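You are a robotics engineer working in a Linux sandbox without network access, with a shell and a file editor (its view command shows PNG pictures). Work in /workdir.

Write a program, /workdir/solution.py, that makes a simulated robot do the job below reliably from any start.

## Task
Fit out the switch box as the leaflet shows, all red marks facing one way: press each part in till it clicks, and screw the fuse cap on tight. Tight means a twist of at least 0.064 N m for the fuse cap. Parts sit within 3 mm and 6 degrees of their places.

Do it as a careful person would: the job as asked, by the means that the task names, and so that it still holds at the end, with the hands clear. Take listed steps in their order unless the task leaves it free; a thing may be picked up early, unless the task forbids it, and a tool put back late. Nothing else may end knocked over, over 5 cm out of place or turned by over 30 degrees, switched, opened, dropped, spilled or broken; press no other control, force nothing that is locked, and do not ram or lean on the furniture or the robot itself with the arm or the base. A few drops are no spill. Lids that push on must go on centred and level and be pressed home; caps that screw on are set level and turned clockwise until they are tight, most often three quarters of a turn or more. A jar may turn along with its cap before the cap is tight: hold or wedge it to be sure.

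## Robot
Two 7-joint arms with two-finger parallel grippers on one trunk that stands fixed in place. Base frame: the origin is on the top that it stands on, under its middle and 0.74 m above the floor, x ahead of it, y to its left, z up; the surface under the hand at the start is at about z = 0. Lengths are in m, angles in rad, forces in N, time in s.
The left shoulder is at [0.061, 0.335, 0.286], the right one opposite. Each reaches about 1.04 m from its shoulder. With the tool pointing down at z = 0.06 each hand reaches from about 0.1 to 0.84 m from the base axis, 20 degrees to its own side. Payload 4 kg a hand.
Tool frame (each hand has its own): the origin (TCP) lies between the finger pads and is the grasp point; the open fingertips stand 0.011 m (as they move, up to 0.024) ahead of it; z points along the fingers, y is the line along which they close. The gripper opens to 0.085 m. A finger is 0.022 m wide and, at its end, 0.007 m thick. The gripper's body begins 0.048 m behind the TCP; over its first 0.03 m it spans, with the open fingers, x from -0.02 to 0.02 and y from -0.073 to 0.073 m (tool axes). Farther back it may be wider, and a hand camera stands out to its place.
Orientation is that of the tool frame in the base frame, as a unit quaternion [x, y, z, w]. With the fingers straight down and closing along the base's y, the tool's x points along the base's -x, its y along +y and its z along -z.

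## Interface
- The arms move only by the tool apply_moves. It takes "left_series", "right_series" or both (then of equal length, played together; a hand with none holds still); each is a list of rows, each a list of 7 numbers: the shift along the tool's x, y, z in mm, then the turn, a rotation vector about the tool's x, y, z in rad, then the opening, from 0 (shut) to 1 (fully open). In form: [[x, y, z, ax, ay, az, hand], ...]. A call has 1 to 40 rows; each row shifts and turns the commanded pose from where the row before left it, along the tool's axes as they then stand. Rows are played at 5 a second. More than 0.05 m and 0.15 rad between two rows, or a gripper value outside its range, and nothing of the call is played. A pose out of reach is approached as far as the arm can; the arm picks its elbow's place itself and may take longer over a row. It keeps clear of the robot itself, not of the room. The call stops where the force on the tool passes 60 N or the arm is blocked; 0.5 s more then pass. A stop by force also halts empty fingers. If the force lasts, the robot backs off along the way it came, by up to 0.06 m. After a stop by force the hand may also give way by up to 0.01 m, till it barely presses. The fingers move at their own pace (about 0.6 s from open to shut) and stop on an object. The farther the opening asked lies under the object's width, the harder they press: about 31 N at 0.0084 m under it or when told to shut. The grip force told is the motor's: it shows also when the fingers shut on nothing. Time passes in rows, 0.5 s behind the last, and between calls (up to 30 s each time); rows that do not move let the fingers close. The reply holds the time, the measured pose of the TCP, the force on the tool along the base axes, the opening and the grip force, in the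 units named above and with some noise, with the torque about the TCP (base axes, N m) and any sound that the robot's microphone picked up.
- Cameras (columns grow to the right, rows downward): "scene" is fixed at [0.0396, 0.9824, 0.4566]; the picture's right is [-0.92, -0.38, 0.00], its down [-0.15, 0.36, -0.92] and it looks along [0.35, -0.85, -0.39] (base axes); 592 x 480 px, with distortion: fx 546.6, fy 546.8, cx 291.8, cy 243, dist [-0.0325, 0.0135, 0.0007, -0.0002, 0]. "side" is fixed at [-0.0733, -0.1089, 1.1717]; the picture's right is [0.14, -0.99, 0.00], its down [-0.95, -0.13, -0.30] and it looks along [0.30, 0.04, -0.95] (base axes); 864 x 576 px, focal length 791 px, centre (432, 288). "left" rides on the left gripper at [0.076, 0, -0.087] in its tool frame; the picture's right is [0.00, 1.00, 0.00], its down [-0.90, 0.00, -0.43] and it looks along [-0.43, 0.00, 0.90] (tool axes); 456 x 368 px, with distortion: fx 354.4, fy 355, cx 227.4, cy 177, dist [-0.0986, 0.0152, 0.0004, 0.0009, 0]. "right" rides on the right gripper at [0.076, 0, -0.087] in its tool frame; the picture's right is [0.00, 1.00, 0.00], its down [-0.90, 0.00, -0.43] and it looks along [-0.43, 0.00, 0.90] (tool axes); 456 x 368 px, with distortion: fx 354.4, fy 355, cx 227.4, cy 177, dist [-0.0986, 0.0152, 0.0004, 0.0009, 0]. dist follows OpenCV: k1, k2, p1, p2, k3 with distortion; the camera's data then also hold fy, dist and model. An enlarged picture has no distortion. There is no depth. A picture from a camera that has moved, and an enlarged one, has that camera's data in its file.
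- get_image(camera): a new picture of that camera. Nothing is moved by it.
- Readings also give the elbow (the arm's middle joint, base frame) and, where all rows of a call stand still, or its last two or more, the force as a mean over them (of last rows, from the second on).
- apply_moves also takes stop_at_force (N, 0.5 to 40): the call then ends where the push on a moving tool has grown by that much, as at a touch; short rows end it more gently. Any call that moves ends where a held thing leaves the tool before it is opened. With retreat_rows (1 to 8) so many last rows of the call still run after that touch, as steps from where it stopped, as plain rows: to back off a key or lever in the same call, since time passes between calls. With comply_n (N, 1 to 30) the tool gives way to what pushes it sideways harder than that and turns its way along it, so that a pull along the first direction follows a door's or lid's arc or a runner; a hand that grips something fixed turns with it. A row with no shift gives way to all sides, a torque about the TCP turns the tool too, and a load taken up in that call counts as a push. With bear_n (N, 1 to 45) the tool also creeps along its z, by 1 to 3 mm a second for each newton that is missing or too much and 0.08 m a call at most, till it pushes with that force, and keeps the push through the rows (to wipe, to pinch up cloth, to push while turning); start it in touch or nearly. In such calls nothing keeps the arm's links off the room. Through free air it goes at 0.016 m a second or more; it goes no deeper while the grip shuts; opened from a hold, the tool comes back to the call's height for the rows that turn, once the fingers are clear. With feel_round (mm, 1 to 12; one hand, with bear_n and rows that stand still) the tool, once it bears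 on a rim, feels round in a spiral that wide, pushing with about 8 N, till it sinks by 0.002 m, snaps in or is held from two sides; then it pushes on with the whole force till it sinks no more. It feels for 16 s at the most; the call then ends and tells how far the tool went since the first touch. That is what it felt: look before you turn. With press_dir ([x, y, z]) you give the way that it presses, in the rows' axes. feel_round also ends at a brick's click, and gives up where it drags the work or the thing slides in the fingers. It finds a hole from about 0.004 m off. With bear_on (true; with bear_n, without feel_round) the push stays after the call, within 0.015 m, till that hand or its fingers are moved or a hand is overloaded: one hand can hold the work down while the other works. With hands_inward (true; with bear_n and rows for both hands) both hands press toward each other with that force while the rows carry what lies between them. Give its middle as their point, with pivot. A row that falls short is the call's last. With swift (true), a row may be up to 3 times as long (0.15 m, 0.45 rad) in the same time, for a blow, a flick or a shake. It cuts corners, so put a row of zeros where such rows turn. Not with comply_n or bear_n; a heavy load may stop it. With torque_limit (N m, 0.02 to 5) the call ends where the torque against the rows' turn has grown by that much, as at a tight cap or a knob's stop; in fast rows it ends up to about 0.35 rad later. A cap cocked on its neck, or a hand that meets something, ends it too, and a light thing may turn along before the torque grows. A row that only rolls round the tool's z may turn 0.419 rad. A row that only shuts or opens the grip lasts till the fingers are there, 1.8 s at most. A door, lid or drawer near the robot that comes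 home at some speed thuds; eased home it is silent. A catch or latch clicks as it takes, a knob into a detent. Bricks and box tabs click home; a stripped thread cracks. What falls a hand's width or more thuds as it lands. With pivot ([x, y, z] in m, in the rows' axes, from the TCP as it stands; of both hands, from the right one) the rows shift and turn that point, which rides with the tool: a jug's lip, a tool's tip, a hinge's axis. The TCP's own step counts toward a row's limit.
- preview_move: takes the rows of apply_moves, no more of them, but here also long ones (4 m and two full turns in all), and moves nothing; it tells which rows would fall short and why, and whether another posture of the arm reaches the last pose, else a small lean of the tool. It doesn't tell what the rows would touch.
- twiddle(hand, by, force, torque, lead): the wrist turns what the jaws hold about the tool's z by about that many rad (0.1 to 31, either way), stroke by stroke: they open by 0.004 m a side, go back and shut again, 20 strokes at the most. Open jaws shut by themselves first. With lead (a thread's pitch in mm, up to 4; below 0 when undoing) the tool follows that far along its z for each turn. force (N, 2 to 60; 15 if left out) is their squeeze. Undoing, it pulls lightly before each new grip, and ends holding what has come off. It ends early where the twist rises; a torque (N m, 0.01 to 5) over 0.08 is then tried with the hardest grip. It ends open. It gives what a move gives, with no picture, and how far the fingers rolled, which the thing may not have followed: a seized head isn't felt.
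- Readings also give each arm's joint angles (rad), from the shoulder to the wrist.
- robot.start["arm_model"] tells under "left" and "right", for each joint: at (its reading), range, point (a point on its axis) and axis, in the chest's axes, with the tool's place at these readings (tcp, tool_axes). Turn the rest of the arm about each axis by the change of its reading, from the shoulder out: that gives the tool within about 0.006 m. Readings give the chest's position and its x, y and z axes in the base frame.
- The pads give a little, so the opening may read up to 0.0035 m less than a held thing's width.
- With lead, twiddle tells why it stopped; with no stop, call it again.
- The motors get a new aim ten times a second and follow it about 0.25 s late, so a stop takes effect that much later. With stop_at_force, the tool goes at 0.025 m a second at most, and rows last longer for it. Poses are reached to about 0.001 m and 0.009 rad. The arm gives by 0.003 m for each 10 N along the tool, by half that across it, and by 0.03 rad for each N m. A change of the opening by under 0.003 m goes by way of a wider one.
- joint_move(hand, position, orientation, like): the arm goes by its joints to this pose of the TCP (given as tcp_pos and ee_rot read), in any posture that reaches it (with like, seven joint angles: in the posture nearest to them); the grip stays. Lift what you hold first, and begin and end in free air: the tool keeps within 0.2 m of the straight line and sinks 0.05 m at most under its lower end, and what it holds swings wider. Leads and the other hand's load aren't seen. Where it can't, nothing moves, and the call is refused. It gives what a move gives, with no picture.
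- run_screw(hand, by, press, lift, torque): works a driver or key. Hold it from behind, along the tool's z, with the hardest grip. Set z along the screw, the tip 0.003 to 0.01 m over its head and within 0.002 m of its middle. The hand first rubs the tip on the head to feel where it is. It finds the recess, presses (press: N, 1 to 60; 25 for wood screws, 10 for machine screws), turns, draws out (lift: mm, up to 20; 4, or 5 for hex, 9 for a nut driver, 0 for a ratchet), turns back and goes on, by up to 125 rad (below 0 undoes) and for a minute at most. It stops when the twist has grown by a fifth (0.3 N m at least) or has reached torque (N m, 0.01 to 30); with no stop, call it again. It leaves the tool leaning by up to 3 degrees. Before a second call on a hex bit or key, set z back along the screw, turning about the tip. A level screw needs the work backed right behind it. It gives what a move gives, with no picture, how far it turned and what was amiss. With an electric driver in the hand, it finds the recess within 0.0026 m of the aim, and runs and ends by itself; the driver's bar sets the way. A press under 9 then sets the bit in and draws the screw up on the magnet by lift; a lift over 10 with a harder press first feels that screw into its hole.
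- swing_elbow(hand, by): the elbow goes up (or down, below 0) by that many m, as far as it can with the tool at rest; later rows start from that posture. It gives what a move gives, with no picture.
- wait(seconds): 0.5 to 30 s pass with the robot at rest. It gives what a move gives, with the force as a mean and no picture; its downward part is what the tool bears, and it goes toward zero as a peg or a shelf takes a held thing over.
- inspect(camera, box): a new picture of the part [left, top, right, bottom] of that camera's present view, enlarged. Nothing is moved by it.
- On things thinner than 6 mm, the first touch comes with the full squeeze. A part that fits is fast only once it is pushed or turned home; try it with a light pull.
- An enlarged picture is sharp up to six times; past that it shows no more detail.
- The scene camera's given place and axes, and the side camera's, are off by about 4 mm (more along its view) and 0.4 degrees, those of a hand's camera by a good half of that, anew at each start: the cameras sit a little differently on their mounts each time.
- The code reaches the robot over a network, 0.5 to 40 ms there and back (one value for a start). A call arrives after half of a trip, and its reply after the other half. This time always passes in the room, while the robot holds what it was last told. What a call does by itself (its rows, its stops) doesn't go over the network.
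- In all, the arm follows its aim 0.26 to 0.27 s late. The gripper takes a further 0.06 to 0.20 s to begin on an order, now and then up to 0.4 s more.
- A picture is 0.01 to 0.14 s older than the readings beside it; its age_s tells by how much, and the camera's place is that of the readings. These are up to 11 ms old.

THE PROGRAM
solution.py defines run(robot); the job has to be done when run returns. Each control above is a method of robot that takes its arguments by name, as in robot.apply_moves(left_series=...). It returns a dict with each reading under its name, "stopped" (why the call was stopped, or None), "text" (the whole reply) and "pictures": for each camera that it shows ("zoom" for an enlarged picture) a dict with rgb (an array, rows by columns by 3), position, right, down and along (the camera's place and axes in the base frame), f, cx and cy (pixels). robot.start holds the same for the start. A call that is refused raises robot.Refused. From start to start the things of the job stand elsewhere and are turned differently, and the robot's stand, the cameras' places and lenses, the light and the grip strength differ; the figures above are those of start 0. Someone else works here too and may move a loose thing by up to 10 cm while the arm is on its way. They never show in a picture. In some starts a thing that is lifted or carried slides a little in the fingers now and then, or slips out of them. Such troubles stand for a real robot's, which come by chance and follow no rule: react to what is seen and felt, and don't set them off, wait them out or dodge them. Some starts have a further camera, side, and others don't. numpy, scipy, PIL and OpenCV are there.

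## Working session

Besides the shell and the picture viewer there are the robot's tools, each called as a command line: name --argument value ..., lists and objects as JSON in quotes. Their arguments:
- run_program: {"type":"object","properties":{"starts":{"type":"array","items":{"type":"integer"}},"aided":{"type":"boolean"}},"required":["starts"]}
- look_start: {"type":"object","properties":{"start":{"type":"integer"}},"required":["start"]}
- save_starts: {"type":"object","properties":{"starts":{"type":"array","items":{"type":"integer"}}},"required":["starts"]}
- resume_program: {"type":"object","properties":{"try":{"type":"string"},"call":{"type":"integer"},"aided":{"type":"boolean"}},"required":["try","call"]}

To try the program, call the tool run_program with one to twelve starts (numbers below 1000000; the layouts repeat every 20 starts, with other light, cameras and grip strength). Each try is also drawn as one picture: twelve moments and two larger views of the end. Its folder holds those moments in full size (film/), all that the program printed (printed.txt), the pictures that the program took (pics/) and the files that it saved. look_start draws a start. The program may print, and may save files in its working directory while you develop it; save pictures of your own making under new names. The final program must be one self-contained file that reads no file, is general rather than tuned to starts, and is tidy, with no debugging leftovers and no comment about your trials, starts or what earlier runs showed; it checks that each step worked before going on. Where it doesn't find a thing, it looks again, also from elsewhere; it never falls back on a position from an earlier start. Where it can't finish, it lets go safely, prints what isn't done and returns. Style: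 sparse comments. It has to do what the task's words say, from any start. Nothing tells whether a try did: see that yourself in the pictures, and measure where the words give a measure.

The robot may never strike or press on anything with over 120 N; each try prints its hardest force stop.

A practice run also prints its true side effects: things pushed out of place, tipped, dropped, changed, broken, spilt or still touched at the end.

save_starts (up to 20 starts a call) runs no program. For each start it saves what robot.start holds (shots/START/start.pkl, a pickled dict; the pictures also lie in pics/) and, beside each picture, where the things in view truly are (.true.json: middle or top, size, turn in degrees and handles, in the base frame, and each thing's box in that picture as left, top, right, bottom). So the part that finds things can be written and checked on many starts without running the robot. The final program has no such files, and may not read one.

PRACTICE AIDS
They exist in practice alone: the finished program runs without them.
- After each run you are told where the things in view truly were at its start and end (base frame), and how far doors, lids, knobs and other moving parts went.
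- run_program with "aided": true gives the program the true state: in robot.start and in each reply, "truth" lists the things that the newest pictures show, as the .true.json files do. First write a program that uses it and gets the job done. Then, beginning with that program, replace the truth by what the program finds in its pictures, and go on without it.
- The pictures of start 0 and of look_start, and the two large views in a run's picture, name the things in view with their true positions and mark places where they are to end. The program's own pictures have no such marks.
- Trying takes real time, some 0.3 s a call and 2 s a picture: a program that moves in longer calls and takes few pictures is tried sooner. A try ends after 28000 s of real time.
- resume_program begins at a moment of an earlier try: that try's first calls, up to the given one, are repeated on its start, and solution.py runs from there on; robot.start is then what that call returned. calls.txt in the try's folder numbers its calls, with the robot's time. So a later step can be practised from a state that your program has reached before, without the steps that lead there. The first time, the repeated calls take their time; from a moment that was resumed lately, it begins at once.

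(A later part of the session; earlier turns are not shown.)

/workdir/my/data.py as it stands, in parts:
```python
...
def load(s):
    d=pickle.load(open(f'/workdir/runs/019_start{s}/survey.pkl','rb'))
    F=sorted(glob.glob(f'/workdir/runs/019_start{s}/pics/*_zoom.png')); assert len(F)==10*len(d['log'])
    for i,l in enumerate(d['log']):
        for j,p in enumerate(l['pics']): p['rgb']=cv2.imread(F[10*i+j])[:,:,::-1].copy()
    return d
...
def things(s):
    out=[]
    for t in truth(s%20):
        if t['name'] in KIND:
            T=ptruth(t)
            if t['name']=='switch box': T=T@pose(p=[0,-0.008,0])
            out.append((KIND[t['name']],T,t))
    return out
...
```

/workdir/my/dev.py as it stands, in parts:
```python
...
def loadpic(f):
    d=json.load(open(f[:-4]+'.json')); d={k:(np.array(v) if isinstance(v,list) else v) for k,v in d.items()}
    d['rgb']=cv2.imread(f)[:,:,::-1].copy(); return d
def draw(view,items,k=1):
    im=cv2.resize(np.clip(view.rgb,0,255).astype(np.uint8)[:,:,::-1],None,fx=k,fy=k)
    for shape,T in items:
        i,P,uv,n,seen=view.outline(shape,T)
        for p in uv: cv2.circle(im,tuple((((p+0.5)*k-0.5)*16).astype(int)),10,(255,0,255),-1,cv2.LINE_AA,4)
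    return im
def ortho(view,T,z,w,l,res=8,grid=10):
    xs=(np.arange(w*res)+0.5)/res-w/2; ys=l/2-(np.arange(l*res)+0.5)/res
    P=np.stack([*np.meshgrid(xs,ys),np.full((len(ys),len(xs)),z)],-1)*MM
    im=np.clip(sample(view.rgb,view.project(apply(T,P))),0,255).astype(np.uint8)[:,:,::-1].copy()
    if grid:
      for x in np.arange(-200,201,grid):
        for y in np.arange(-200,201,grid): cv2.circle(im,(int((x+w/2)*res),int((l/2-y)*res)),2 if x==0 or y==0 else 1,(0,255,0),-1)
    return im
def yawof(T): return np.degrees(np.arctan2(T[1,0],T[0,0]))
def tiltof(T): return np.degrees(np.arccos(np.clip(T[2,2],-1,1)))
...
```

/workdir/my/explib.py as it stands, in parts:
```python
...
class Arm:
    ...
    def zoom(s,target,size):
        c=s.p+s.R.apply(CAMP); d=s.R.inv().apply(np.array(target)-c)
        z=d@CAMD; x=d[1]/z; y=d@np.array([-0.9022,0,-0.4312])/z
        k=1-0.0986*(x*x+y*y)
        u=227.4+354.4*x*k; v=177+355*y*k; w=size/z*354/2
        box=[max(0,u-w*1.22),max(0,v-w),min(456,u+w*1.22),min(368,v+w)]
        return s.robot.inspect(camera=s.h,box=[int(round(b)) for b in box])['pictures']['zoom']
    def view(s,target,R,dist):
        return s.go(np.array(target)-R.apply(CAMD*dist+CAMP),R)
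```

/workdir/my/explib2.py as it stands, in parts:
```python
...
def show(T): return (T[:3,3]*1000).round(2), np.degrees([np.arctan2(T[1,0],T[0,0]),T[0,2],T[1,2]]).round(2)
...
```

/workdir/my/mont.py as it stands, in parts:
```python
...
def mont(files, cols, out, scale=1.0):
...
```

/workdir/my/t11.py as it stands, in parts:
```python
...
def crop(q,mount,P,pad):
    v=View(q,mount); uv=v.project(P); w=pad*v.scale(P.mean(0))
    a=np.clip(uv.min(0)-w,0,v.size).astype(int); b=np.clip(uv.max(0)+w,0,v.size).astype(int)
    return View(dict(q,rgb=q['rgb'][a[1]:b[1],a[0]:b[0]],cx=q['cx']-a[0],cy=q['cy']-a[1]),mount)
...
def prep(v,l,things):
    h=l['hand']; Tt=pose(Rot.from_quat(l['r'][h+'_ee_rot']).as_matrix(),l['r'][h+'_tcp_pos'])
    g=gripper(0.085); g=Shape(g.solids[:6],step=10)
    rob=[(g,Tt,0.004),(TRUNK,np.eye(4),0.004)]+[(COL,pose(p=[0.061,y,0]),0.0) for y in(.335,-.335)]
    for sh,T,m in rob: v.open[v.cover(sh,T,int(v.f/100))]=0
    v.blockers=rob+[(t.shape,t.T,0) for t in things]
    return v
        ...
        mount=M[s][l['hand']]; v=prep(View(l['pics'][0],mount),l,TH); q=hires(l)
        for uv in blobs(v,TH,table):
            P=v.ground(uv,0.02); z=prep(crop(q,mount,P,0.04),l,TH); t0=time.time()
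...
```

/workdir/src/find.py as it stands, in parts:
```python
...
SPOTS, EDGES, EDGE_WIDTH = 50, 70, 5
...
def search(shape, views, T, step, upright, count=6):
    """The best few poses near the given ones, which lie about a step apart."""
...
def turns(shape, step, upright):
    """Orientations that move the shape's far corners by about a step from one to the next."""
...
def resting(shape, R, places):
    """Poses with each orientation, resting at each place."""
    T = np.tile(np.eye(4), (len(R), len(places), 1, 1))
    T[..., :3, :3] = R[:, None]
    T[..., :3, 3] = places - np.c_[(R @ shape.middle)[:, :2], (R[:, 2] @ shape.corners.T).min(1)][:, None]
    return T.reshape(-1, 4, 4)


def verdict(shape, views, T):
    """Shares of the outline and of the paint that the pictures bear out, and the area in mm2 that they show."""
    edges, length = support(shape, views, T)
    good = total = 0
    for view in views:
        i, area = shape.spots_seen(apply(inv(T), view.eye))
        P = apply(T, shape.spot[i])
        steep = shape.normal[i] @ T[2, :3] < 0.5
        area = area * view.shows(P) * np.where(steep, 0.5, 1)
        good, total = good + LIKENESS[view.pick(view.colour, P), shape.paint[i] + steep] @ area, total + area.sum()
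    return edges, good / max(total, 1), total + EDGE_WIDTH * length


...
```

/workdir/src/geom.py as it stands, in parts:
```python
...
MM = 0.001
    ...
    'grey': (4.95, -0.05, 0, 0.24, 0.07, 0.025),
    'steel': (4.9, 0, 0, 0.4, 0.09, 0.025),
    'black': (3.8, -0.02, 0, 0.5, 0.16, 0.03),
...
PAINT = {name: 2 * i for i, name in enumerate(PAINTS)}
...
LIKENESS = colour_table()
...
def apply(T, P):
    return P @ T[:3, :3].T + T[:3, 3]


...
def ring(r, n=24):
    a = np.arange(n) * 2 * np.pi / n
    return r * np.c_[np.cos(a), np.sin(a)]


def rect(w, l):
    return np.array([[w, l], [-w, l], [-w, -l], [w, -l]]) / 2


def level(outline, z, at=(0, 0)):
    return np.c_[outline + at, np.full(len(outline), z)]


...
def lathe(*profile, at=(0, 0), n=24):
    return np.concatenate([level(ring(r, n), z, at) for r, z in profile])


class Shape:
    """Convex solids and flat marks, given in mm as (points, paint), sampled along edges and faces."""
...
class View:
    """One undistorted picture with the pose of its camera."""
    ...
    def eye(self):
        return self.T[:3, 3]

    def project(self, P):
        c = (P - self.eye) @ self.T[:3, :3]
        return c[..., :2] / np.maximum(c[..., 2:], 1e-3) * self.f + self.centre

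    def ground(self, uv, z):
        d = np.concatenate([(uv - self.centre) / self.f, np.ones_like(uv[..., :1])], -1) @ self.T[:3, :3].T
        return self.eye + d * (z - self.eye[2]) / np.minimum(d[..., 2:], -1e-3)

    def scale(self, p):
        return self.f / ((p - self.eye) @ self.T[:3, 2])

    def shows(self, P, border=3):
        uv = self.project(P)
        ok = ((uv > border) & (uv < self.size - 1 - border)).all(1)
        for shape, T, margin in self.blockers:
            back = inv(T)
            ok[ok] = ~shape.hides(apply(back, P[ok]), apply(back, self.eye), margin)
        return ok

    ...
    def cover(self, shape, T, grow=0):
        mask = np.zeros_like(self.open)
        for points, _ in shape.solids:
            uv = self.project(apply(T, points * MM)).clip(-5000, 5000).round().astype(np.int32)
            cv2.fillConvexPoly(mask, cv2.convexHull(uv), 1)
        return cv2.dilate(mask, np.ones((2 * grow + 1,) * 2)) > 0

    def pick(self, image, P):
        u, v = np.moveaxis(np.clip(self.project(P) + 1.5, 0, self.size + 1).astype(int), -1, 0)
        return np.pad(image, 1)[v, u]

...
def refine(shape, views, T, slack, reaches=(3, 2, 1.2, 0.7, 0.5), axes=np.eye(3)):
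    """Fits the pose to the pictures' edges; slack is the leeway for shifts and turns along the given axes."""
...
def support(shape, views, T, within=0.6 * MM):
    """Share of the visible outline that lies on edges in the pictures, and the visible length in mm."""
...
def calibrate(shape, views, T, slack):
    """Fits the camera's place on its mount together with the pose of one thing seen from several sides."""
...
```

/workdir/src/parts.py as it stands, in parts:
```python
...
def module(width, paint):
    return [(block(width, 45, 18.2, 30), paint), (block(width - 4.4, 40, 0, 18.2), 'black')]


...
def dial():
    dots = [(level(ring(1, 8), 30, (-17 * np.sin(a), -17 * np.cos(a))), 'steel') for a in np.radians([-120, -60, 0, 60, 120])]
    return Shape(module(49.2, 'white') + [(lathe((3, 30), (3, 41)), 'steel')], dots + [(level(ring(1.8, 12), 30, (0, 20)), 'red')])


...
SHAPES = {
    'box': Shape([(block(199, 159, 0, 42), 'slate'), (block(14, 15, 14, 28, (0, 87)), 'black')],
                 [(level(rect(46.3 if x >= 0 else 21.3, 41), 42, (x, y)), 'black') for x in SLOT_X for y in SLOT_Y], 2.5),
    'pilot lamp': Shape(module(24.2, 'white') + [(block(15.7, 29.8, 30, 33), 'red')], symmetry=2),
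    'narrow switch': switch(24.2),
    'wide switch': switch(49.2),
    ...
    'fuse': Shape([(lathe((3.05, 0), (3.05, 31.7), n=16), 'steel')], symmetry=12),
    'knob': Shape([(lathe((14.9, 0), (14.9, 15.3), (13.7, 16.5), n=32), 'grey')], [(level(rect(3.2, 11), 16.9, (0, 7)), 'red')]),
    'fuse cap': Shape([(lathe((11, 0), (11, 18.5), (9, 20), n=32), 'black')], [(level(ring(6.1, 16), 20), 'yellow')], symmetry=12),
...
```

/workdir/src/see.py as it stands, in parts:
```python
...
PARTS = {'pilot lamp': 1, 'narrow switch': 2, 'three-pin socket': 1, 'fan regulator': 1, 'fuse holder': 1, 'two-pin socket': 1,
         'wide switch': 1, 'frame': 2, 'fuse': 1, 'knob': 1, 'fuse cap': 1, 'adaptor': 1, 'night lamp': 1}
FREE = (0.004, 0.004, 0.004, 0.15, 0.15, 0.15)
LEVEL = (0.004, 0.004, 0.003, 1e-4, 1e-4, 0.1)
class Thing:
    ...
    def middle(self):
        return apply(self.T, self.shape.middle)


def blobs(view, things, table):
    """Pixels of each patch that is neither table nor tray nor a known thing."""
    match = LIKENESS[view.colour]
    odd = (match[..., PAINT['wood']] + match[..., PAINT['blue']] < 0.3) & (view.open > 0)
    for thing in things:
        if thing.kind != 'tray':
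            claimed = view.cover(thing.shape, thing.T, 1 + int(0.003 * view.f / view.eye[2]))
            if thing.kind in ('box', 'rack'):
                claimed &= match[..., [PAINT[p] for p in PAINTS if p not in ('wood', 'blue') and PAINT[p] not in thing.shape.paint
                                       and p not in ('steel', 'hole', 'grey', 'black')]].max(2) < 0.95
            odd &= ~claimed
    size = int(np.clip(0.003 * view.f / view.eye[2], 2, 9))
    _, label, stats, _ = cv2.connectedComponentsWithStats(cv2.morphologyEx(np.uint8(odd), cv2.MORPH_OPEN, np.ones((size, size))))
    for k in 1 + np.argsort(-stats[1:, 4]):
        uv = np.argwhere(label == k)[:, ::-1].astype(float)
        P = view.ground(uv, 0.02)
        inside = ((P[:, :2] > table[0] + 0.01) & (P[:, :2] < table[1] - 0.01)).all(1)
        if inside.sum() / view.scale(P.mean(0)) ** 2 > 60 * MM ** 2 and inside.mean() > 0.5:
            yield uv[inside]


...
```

View /workdir/my/m1.png

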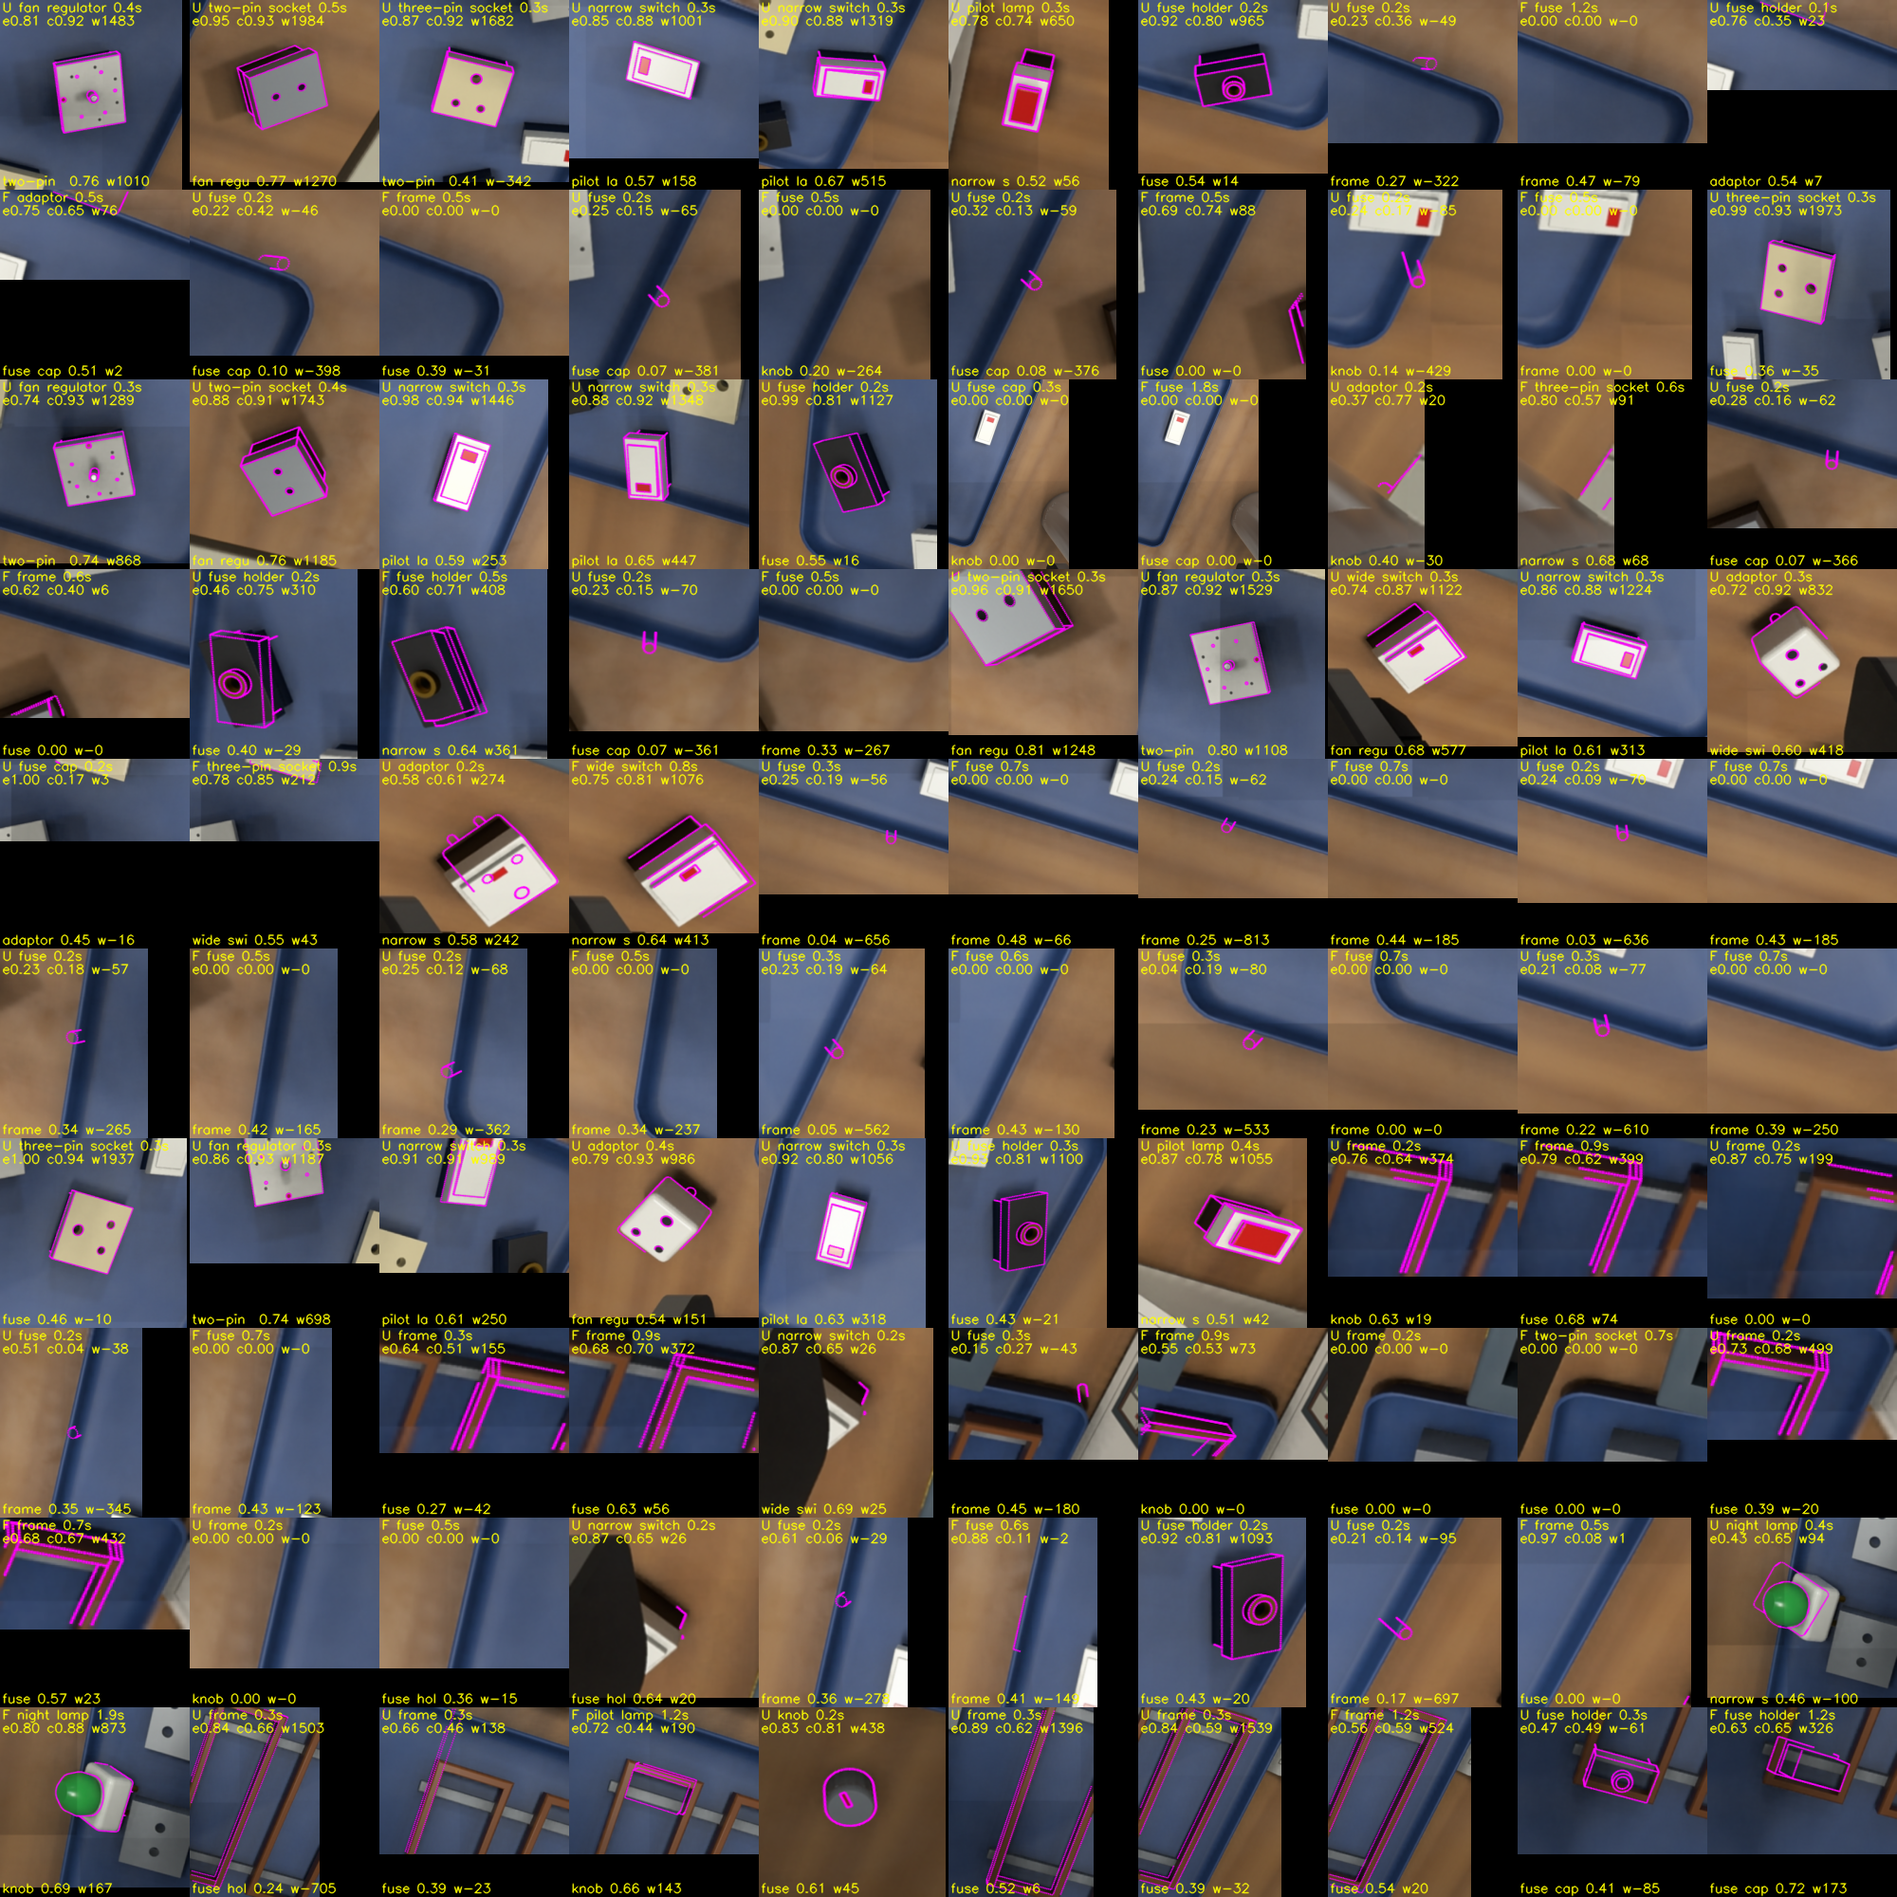

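```bash
cd /workdir/my && cat > t13.py <<'EOF'
from data import *
from see import *
fs=sorted(glob.glob('/workdir/runs/005_start4/pics/*zoom.png'))
V=[View(loadpic(f)) for f in fs[:4]]
B=[T for k,T,t in things(4) if k=='box'][0]
B,mount=calibrate(SHAPES['box'],V,B,[.01,.01,1e-4,1e-4,1e-4,.1])
ims=[]
for kind,z,w in(('fan regulator',30,56),('knob',16.7,56),('fuse cap',20,56)):
    T=[T for k,T,t in things(4) if k==kind][0]; sh=SHAPES[kind]
    W=[View(loadpic(f),mount) for f in fs]; W=[v for v in W if np.linalg.norm(v.project(apply(T,sh.middle))-v.size/2)<60 and v.f>700]
    if not W: continue
    T=refine(sh,W,T,[.01,.01,1e-4,1e-4,1e-4,.1]); print(kind,len(W),verdict(sh,W,T),yawof(T),[t['yaw'] for k,_,t in things(4) if k==kind])
    ims+=[ortho(v,T,z,w,w,res=8,grid=10) for v in W[:4]]
mont(ims,4,'m1.png',1)
EOF
python3 t13.py; grep -l fuse /workdir/runs/01[0-7]*/printed.txt; grep -h -i "fuse\|snap" /workdir/runs/01[3-6]*/printed.txt | cut -c1-200 | head -30
```

```text
fan regulator 4 (np.float64(0.8746045412447077), np.float64(0.910123252552723), np.float64(15801.387902017252)) -124.75718077576285 [-125.0]
knob 4 (np.float64(0.7295676222742568), np.float64(0.656354437358925), np.float64(5542.636491694782)) 70.2649298170227 [71.0]
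fuse cap 4 (np.float64(0.8753604370488887), np.float64(0.7745817098023314), np.float64(4241.749593351351)) 88.08721393378333 [88.0]
/workdir/runs/010_start9/printed.txt
/workdir/runs/011_start9/printed.txt
/workdir/runs/012_start9/printed.txt
/workdir/runs/013_start9/printed.txt
/workdir/runs/015_start9/printed.txt
/workdir/runs/016_start9/printed.txt
Refused: row 1 steps farther than a row can; nothing moved
  -> 103.7 [300.2  65.4  65.4] err [0.2 0.1 0.1] [-1.9, 1.1, 2.8] 0.03 0.0448 heard: snap
bear 120.5 [301.1  67.3  65.3] err [0. 0. 0.] [-1.6, -4.7, 9.1] 0.05 0.0448 heard: snap
  -> 153.7 [304.7  70.1  65. ] err [ 1.8  1.5 -2.6] [-4.4, -4.4, 2.5] 0.17 0.0452 heard: snap
  -> 169.4 [305.2  71.6  64.3] err [ 2.2  3.  -5.3] [-3.4, -2.1, -2.3] 0.11 0.0451 heard: snap
press 353.4 [305.9  13.8  77.1] err [-0.1 -0.2  0.8] [0.5, 0.4, 0.6] -0.01 0.0355 heard: snap
fuse tilt 0.3
fuse (array([ 275.05, -335.21,    4.  ]), array([-90.01,  -0.  ,   0.  ])) (np.float64(1.0), np.float64(28.87455928471875))
[{'name': 'cartridge fuse', 'centre': [0.21, 0.117, 0.052], 'size': [0.006, 0.006, 0.032], 'yaw': -71.0, 'tilt': 0, 'foot_top_z': [0.036, 0.068]}]
fuse cap tilt 0
fuse cap (array([413.44, -84.24,  -0.01]), array([-95.85,  -0.  ,  -0.  ])) (np.float64(1.0), np.float64(116.99044572212838))
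[('cartridg', [0.225, 0.155, 0.045], 98.0, 90), ('fuse hol', [0.21, 0.117, 0.042], -84.0, 1), ('fuse cap', [0.21, 0.118, 0.067], -84.0, 1)]
[('cartridg', [0.225, 0.155, 0.045], 98.0, 90), ('fuse hol', [0.21, 0.117, 0.042], -84.0, 1), ('fuse cap', [0.21, 0.117, 0.067], -105.0, 1)]
[('cartridg', [0.225, 0.155, 0.045], 98.0, 90), ('fuse hol', [0.21, 0.117, 0.042], -84.0, 0), ('fuse cap', [0.21, 0.117, 0.067], -125.0, 0)]
[('cartridg', [0.225, 0.155, 0.045], 98.0, 90), ('fuse hol', [0.21, 0.117, 0.042], -84.0, 0), ('fuse cap', [0.21, 0.117, 0.067], -146.0, 0)]
[('cartridg', [0.225, 0.155, 0.045], 98.0, 90), ('fuse hol', [0.21, 0.117, 0.042], -84.0, 0), ('fuse cap', [0.21, 0.117, 0.067], -166.0, 0)]
[('cartridg', [0.225, 0.155, 0.045], 98.0, 90), ('fuse hol', [0.21, 0.117, 0.042], -84.0, 0), ('fuse cap', [0.21, 0.117, 0.067], 173.0, 0)]
[('cartridg', [0.225, 0.155, 0.045], 98.0, 90), ('fuse hol', [0.21, 0.117, 0.042], -84.0, 1), ('fuse cap', [0.21, 0.117, 0.067], 152.0, 0)]
[('cartridg', [0.225, 0.155, 0.045], 98.0, 90), ('fuse hol', [0.21, 0.117, 0.042], -84.0, 1), ('fuse cap', [0.21, 0.117, 0.067], 132.0, 1)]
[('cartridg', [0.225, 0.155, 0.045], 98.0, 90), ('fuse hol', [0.21, 0.117, 0.042], -84.0, 1), ('fuse cap', [0.21, 0.117, 0.067], 111.0, 1)]
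[('cartridg', [0.225, 0.155, 0.045], 98.0, 90), ('fuse hol', [0.21, 0.117, 0.042], -84.0, 1), ('fuse cap', [0.21, 0.116, 0.067], 90.0, 1)]
[('cartridg', [0.225, 0.155, 0.045], 98.0, 90), ('fuse hol', [0.21, 0.117, 0.042], -84.0, 1), ('fuse cap', [0.21, 0.116, 0.067], 70.0, 1)]
[('cartridg', [0.225, 0.155, 0.045], 98.0, 90), ('fuse hol', [0.21, 0.117, 0.042], -84.0, 1), ('fuse cap', [0.21, 0.116, 0.067], 49.0, 1)]
[('cartridg', [0.225, 0.155, 0.045], 98.0, 90), ('fuse hol', [0.21, 0.117, 0.042], -84.0, 1), ('fuse cap', [0.21, 0.117, 0.065], 48.0, 1)]
[('cartridg', [0.225, 0.155, 0.045], 98.0, 90), ('fuse hol', [0.21, 0.117, 0.042], -84.0, 1), ('fuse cap', [0.21, 0.117, 0.065], -75.0, 1)]
[{'name': 'fuse cap', 'centre': [0.21, 0.117, 0.065], 'size': [0.022, 0.022, 0.02], 'yaw': -75.0, 'tilt': 1, 'foot_top_z': [0.054, 0.075]}]
down 518.8 [300.4  62.8  91.1] err [-0.1 -0.2  4.4] [-1.6, -0.6, 7.3] -0.12 0.042 heard: snap
```

View /workdir/my/m1.png

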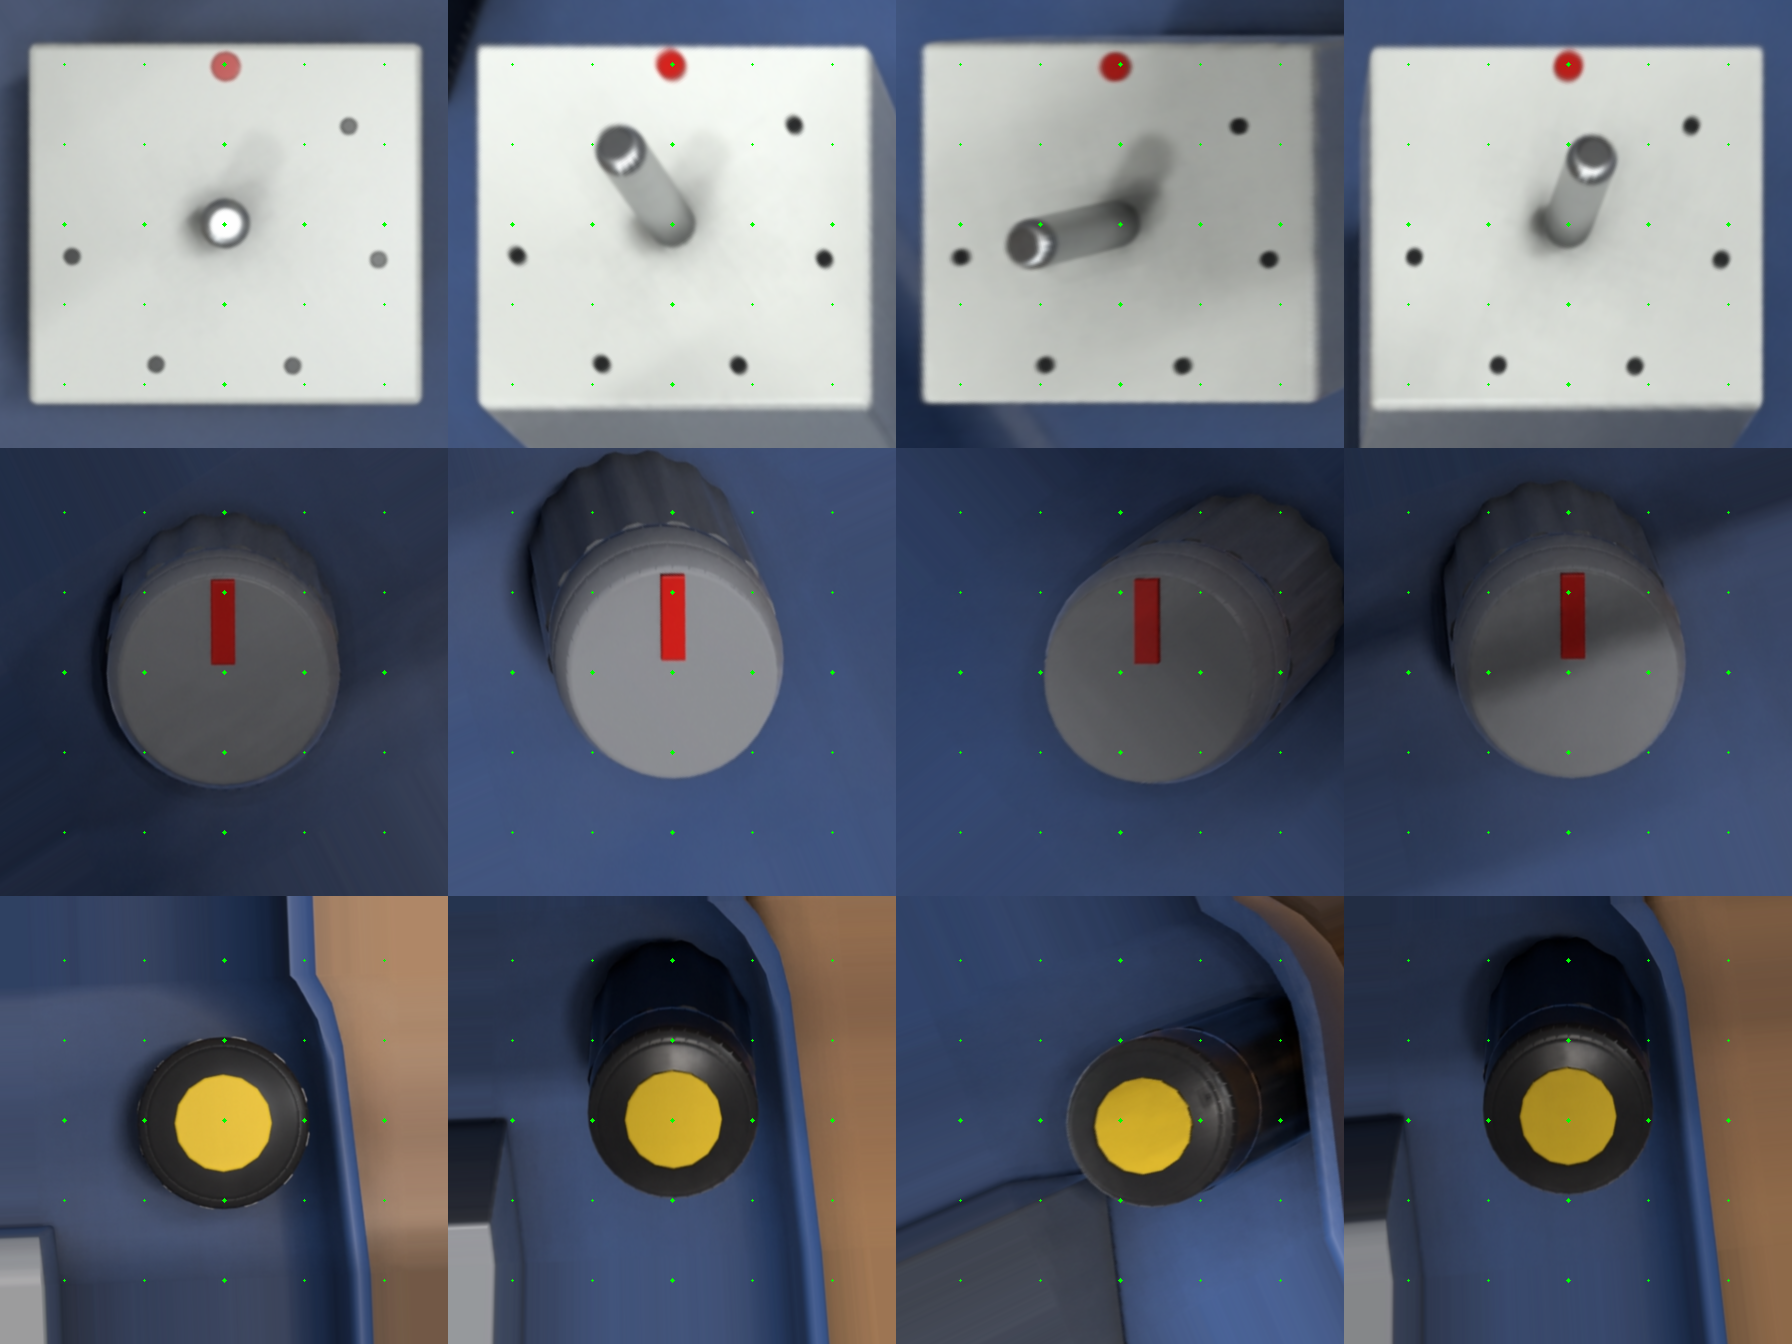

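```bash
cd /workdir && python3 - <<'EOF'
def sub(f,a,b):
    s=open(f).read(); assert a in s,(f,a); open(f,'w').write(s.replace(a,b))
sub('src/parts.py',"""    dots = [(level(ring(1, 8), 30, (-17 * np.sin(a), -17 * np.cos(a))), 'steel') for a in np.radians([-120, -60, 0, 60, 120])]
    return Shape(module(49.2, 'white') + [(lathe((3, 30), (3, 41)), 'steel')], dots + [(level(ring(1.8, 12), 30, (0, 20)), 'red')])""",
"""    dots = [(level(ring(1.15, 8), 30, (19.7 * np.sin(a), 19.7 * np.cos(a))), 'black') for a in np.arange(1, 6) * np.pi / 3.5]
    return Shape(module(49.2, 'white') + [(lathe((3, 30), (3, 41)), 'steel')], dots + [(level(ring(1.9, 12), 30, (0, 19.8)), 'red')])""")
sub('src/parts.py',"(14.9, 15.3), (13.7, 16.5), n=32), 'grey')], [(level(rect(3.2, 11), 16.9, (0, 7)), 'red')]","(14.9, 12), (14.3, 15.3), (13.3, 16.5), n=32), 'lead')], [(level(rect(3, 10.7), 16.9, (0, 6.7)), 'red')]")
sub('src/geom.py',"    'steel':","    'lead': (4.7, -0.03, 0, 0.3, 0.07, 0.025),\n    'steel':")
sub('src/find.py',"""    \"\"\"Shares of the outline and of the paint that the pictures bear out, and the area in mm2 that they show.\"\"\"
    edges, length = support(shape, views, T)
    good = total = 0""","""    \"\"\"How well the pictures bear out outline and paint, from 0 to 1; the area seen in mm2; and its share of the whole.\"\"\"
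    edges, length = support(shape, views, T)
    good = total = whole = 0""")
sub('src/find.py',"""        area = area * view.shows(P) * np.where(steep, 0.5, 1)
""","""        area = area * np.where(steep, 0.5, 1)
        whole, area = whole + area.sum(), area * view.shows(P)
""")
sub('src/find.py',"return edges, good / max(total, 1), total + EDGE_WIDTH * length","return (edges + good / max(total, 1)) / 2, total + EDGE_WIDTH * length, total / max(whole, 1)")
s=open('src/see.py').read(); a=s.index('def blobs(')
s=s[:a]+'''def unclaimed(view, things):
    free = view.open > 0
    for thing in things:
        if thing.kind != 'tray':
            claimed = view.cover(thing.shape, thing.T, 1 + int(0.002 * view.f / view.eye[2]))
            if thing.kind in ('box', 'rack'):
                foreign = [PAINT[p] for p in ('white', 'cream', 'red', 'green', 'yellow', 'brown') if PAINT[p] not in thing.shape.paint]
                claimed &= LIKENESS[:, foreign].max(1)[view.colour] < 0.95
            free &= ~claimed
    return free


def blobs(view, things, table, framing=False):
    """Pixels of each patch that no known thing explains: frame-coloured ones, or all others."""
    wood, blue, brown = (LIKENESS[view.colour, PAINT[p]] for p in ('wood', 'blue', 'brown'))
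    size = int(np.clip(0.003 * view.f / view.eye[2], 2, 9))
    seam = np.minimum(*(cv2.dilate(m, np.ones((5, 5))) for m in (wood, blue))) > 0.5
    odd = brown > 0.7 if framing else (wood + blue < 0.3) & (brown < 0.7)
    odd = cv2.morphologyEx(np.uint8(odd & ~seam & unclaimed(view, things)), cv2.MORPH_OPEN, np.ones((size, size)))
    _, label = cv2.connectedComponents(cv2.dilate(odd, np.ones((size * (12 if framing else 1),) * 2)))
    label *= odd
    for k in 1 + np.argsort(-np.bincount(label.ravel())[1:]):
        uv = np.argwhere(label == k)[:, ::-1].astype(float)
        P = view.ground(uv, 0.02)
        inside = ((P[:, :2] > table[0] + 0.01) & (P[:, :2] < table[1] - 0.01)).all(1)
        if inside.sum() / view.scale(P.mean(0)) ** 2 > (300 if framing else 50) * MM ** 2 and inside.mean() > 0.5:
            yield uv[inside]


def identify(view, P, kinds, upright):
    """Fits each kind to the patch of the picture that shows the points P; gives the likeliest things, best first."""
    guesses = []
    for kind in kinds:
        shape, step = SHAPES[kind], 0.003 if kind == 'fuse' else 0.005
        places = view.ground(view.project(P), 0.004 + shape.middle[2]) * [1, 1, 0]
        if kind == 'frame':
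            places = (places[::len(P) // 100 + 1, None] + level(ring(0.027, 16), 0.009)).reshape(-1, 3)
        places = np.unique((places / [step, step, 0.001]).round(), axis=0) * [step, step, 0.001] + 0.002 * Z
        T, score = search(shape, [view], resting(shape, turns(shape, step, upright), places), step, upright)
        guesses += [(s / shape.radius, kind, guess) for s, guess in zip(score, T)]
    found = []
    for _, kind, T in sorted(guesses, key=lambda g: -g[0])[:10]:
        T = refine(SHAPES[kind], [view], T, LEVEL if upright else FREE, (2, 1.2, 0.7, 0.5))
        fit, area, share = verdict(SHAPES[kind], [view], T)
        found.append(((fit - 0.55) * area, Thing(kind, T, fit * min(1, 0.4 + 0.7 * share))))
    return [thing for _, thing in sorted(found, key=lambda f: -f[0])]
'''
open('src/see.py','w').write(s)
EOF
cd my && python3 - <<'EOF'
s=open('t11.py').read(); a=s.index("        for uv in blobs(")
s=s[:a]+'''        TH2=list(TH)
        for framing in (True,False):
          for uv in blobs(v,TH2,table,framing):
            P=v.ground(uv,0.02); z=v if framing else prep(crop(q,mount,P,0.04),l,TH2); z.blockers=prep(z,l,TH2).blockers
            kinds=['frame'] if framing else [k for k in PARTS if k!='frame']
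            for rep in range(3):
                t0=time.time(); r=identify(z,P,kinds,True)
                if r[0].fit<0.78 and not framing:
                    r2=identify(z,P,kinds,False); up=r[0].fit+0.03>r2[0].fit; r=r if up else r2
                b=r[0]; c=[(np.linalg.norm((apply(T,SHAPES[k].middle) if t['tilt']==0 else np.array(t['centre']))[:2]-b.middle[:2]),k,T,t) for k,T,t in tr]; dd,k,T,t=min(c,key=lambda x:x[0])
                dy=abs((yawof(b.T)-t['yaw']+180/b.shape.symmetry)%(360/b.shape.symmetry)-180/b.shape.symmetry) if b.shape.symmetry<3 and t['tilt']==0 else 0
                ok=k==b.kind and dd<0.012 and dy<10 and abs(tiltof(b.T)-t['tilt'])<10
                LOG.append((s,n,b.kind,b.fit,ok,k,dd,dy,tiltof(b.T),t['tilt'],time.time()-t0,draw(z,[(b.shape,b.T)]),rep))
                if b.fit<0.72: break
                TH2.append(b); z.blockers.append((b.shape,b.T,0)); m=z.cover(b.shape,b.T,int(z.f/150)); z.open[m]=0; z.maps=[]
                P=P[~z.pick(m,P)]
                if len(P)/v.scale(b.middle)**2<(300 if framing else 100)*MM**2: break
  pickle.dump(LOG,open(f'id_{sys.argv[1]}.pkl','wb'))
'''
open('t11.py','w').write(s)
EOF
cat > t12.py <<'EOF'
from data import *
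from see import *
from collections import defaultdict
L=sum([pickle.load(open(f'id_{f}.pkl','rb')) for f in sys.argv[1:]],[])
print(len(L),'time',sum(l[10] for l in L))
for k in PARTS:
    g=[l[3] for l in L if l[2]==k and l[4]]; b=sorted([round(l[3],2) for l in L if l[2]==k and not l[4]])[::-1]
    print(f'{k:17s}',len(g),np.percentile(g,[0,10,50,90]).round(2) if g else '', 'wrong',len(b),np.array(b[:5]))
for s in sorted({l[0] for l in L}):
    miss=[k for k,T,t in things(s) if k!='box' and not any(l[0]==s and l[2]==k and l[4] and l[3]>0.75 for l in L)]
    print(s,sum(l[0]==s for l in L),miss,end='; ')
ims=[]
for l in sorted([l for l in L if not l[4]],key=lambda l:-l[3])[:40]+sorted([l for l in L if l[4]],key=lambda l:l[3])[:20]:
    im=l[11]; k=190/max(im.shape[:2]); im=cv2.resize(im,None,fx=k,fy=k,interpolation=cv2.INTER_AREA); c=np.zeros((190,190,3),np.uint8); c[:im.shape[0],:im.shape[1]]=im[:190,:190]
    for j,tx in enumerate([f"{l[0]} {l[2]} {l[3]:.2f}",f"{l[5][:8]} {l[6]*1000:.0f} {l[7]:.0f} {l[8]:.0f}/{l[9]}"]): cv2.putText(c,tx,(2,[12,185][j]),0,0.45,(0,255,0) if l[4] else (0,255,255),1,cv2.LINE_AA)
    ims.append(c)
mont(ims,10,'m1.png',1)
EOF
export OMP_NUM_THREADS=1 OPENBLAS_NUM_THREADS=1; time (python3 t11.py 20 21 22 23 37 39 & python3 t11.py 25 27 31 33 35 38; wait); python3 t12.py 20 25
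```

```text
1039 time 825.9956028461456
pilot lamp        44 [0.37 0.62 0.85 0.91] wrong 14 [0.74 0.71 0.63 0.62 0.56]
narrow switch     87 [0.   0.67 0.87 0.93] wrong 27 [0.78 0.72 0.71 0.65 0.63]
three-pin socket  39 [0.55 0.8  0.93 0.95] wrong 9 [0.79 0.57 0.47 0.37 0.36]
fan regulator     39 [0.53 0.6  0.91 0.96] wrong 24 [0.73 0.73 0.69 0.67 0.65]
fuse holder       39 [0.   0.68 0.84 0.89] wrong 16 [0.75 0.66 0.59 0.58 0.57]
two-pin socket    37 [0.38 0.74 0.91 0.96] wrong 27 [0.84 0.79 0.78 0.77 0.76]
wide switch       44 [0.57 0.78 0.89 0.94] wrong 24 [0.73 0.72 0.69 0.63 0.62]
frame             52 [0.49 0.58 0.77 0.86] wrong 41 [0.37 0.33 0.32 0.31 0.31]
fuse              0  wrong 240 [0.89 0.88 0.86 0.84 0.82]
knob              19 [0.75 0.76 0.83 0.88] wrong 45 [0.8  0.66 0.66 0.66 0.65]
fuse cap          23 [0.   0.79 0.87 0.89] wrong 39 [0.74 0.74 0.71 0.66 0.64]
adaptor           26 [0.49 0.69 0.76 0.86] wrong 41 [0.77 0.77 0.75 0.74 0.74]
night lamp        31 [0.4  0.61 0.76 0.85] wrong 12 [0.63 0.63 0.58 0.55 0.53]
20 73 ['fuse']; 21 84 ['adaptor']; 22 74 ['night lamp', 'adaptor']; 23 82 ['fuse', 'knob']; 25 95 ['fuse']; 27 80 ['two-pin socket']; 31 117 []; 33 68 ['fuse', 'adaptor']; 35 85 ['fuse']; 37 114 ['fuse', 'night lamp']; 38 74 ['night lamp']; 39 93 ['fuse', 'night lamp']; 
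real	7m31.450s
user	14m29.479s
sys	0m5.707s
```

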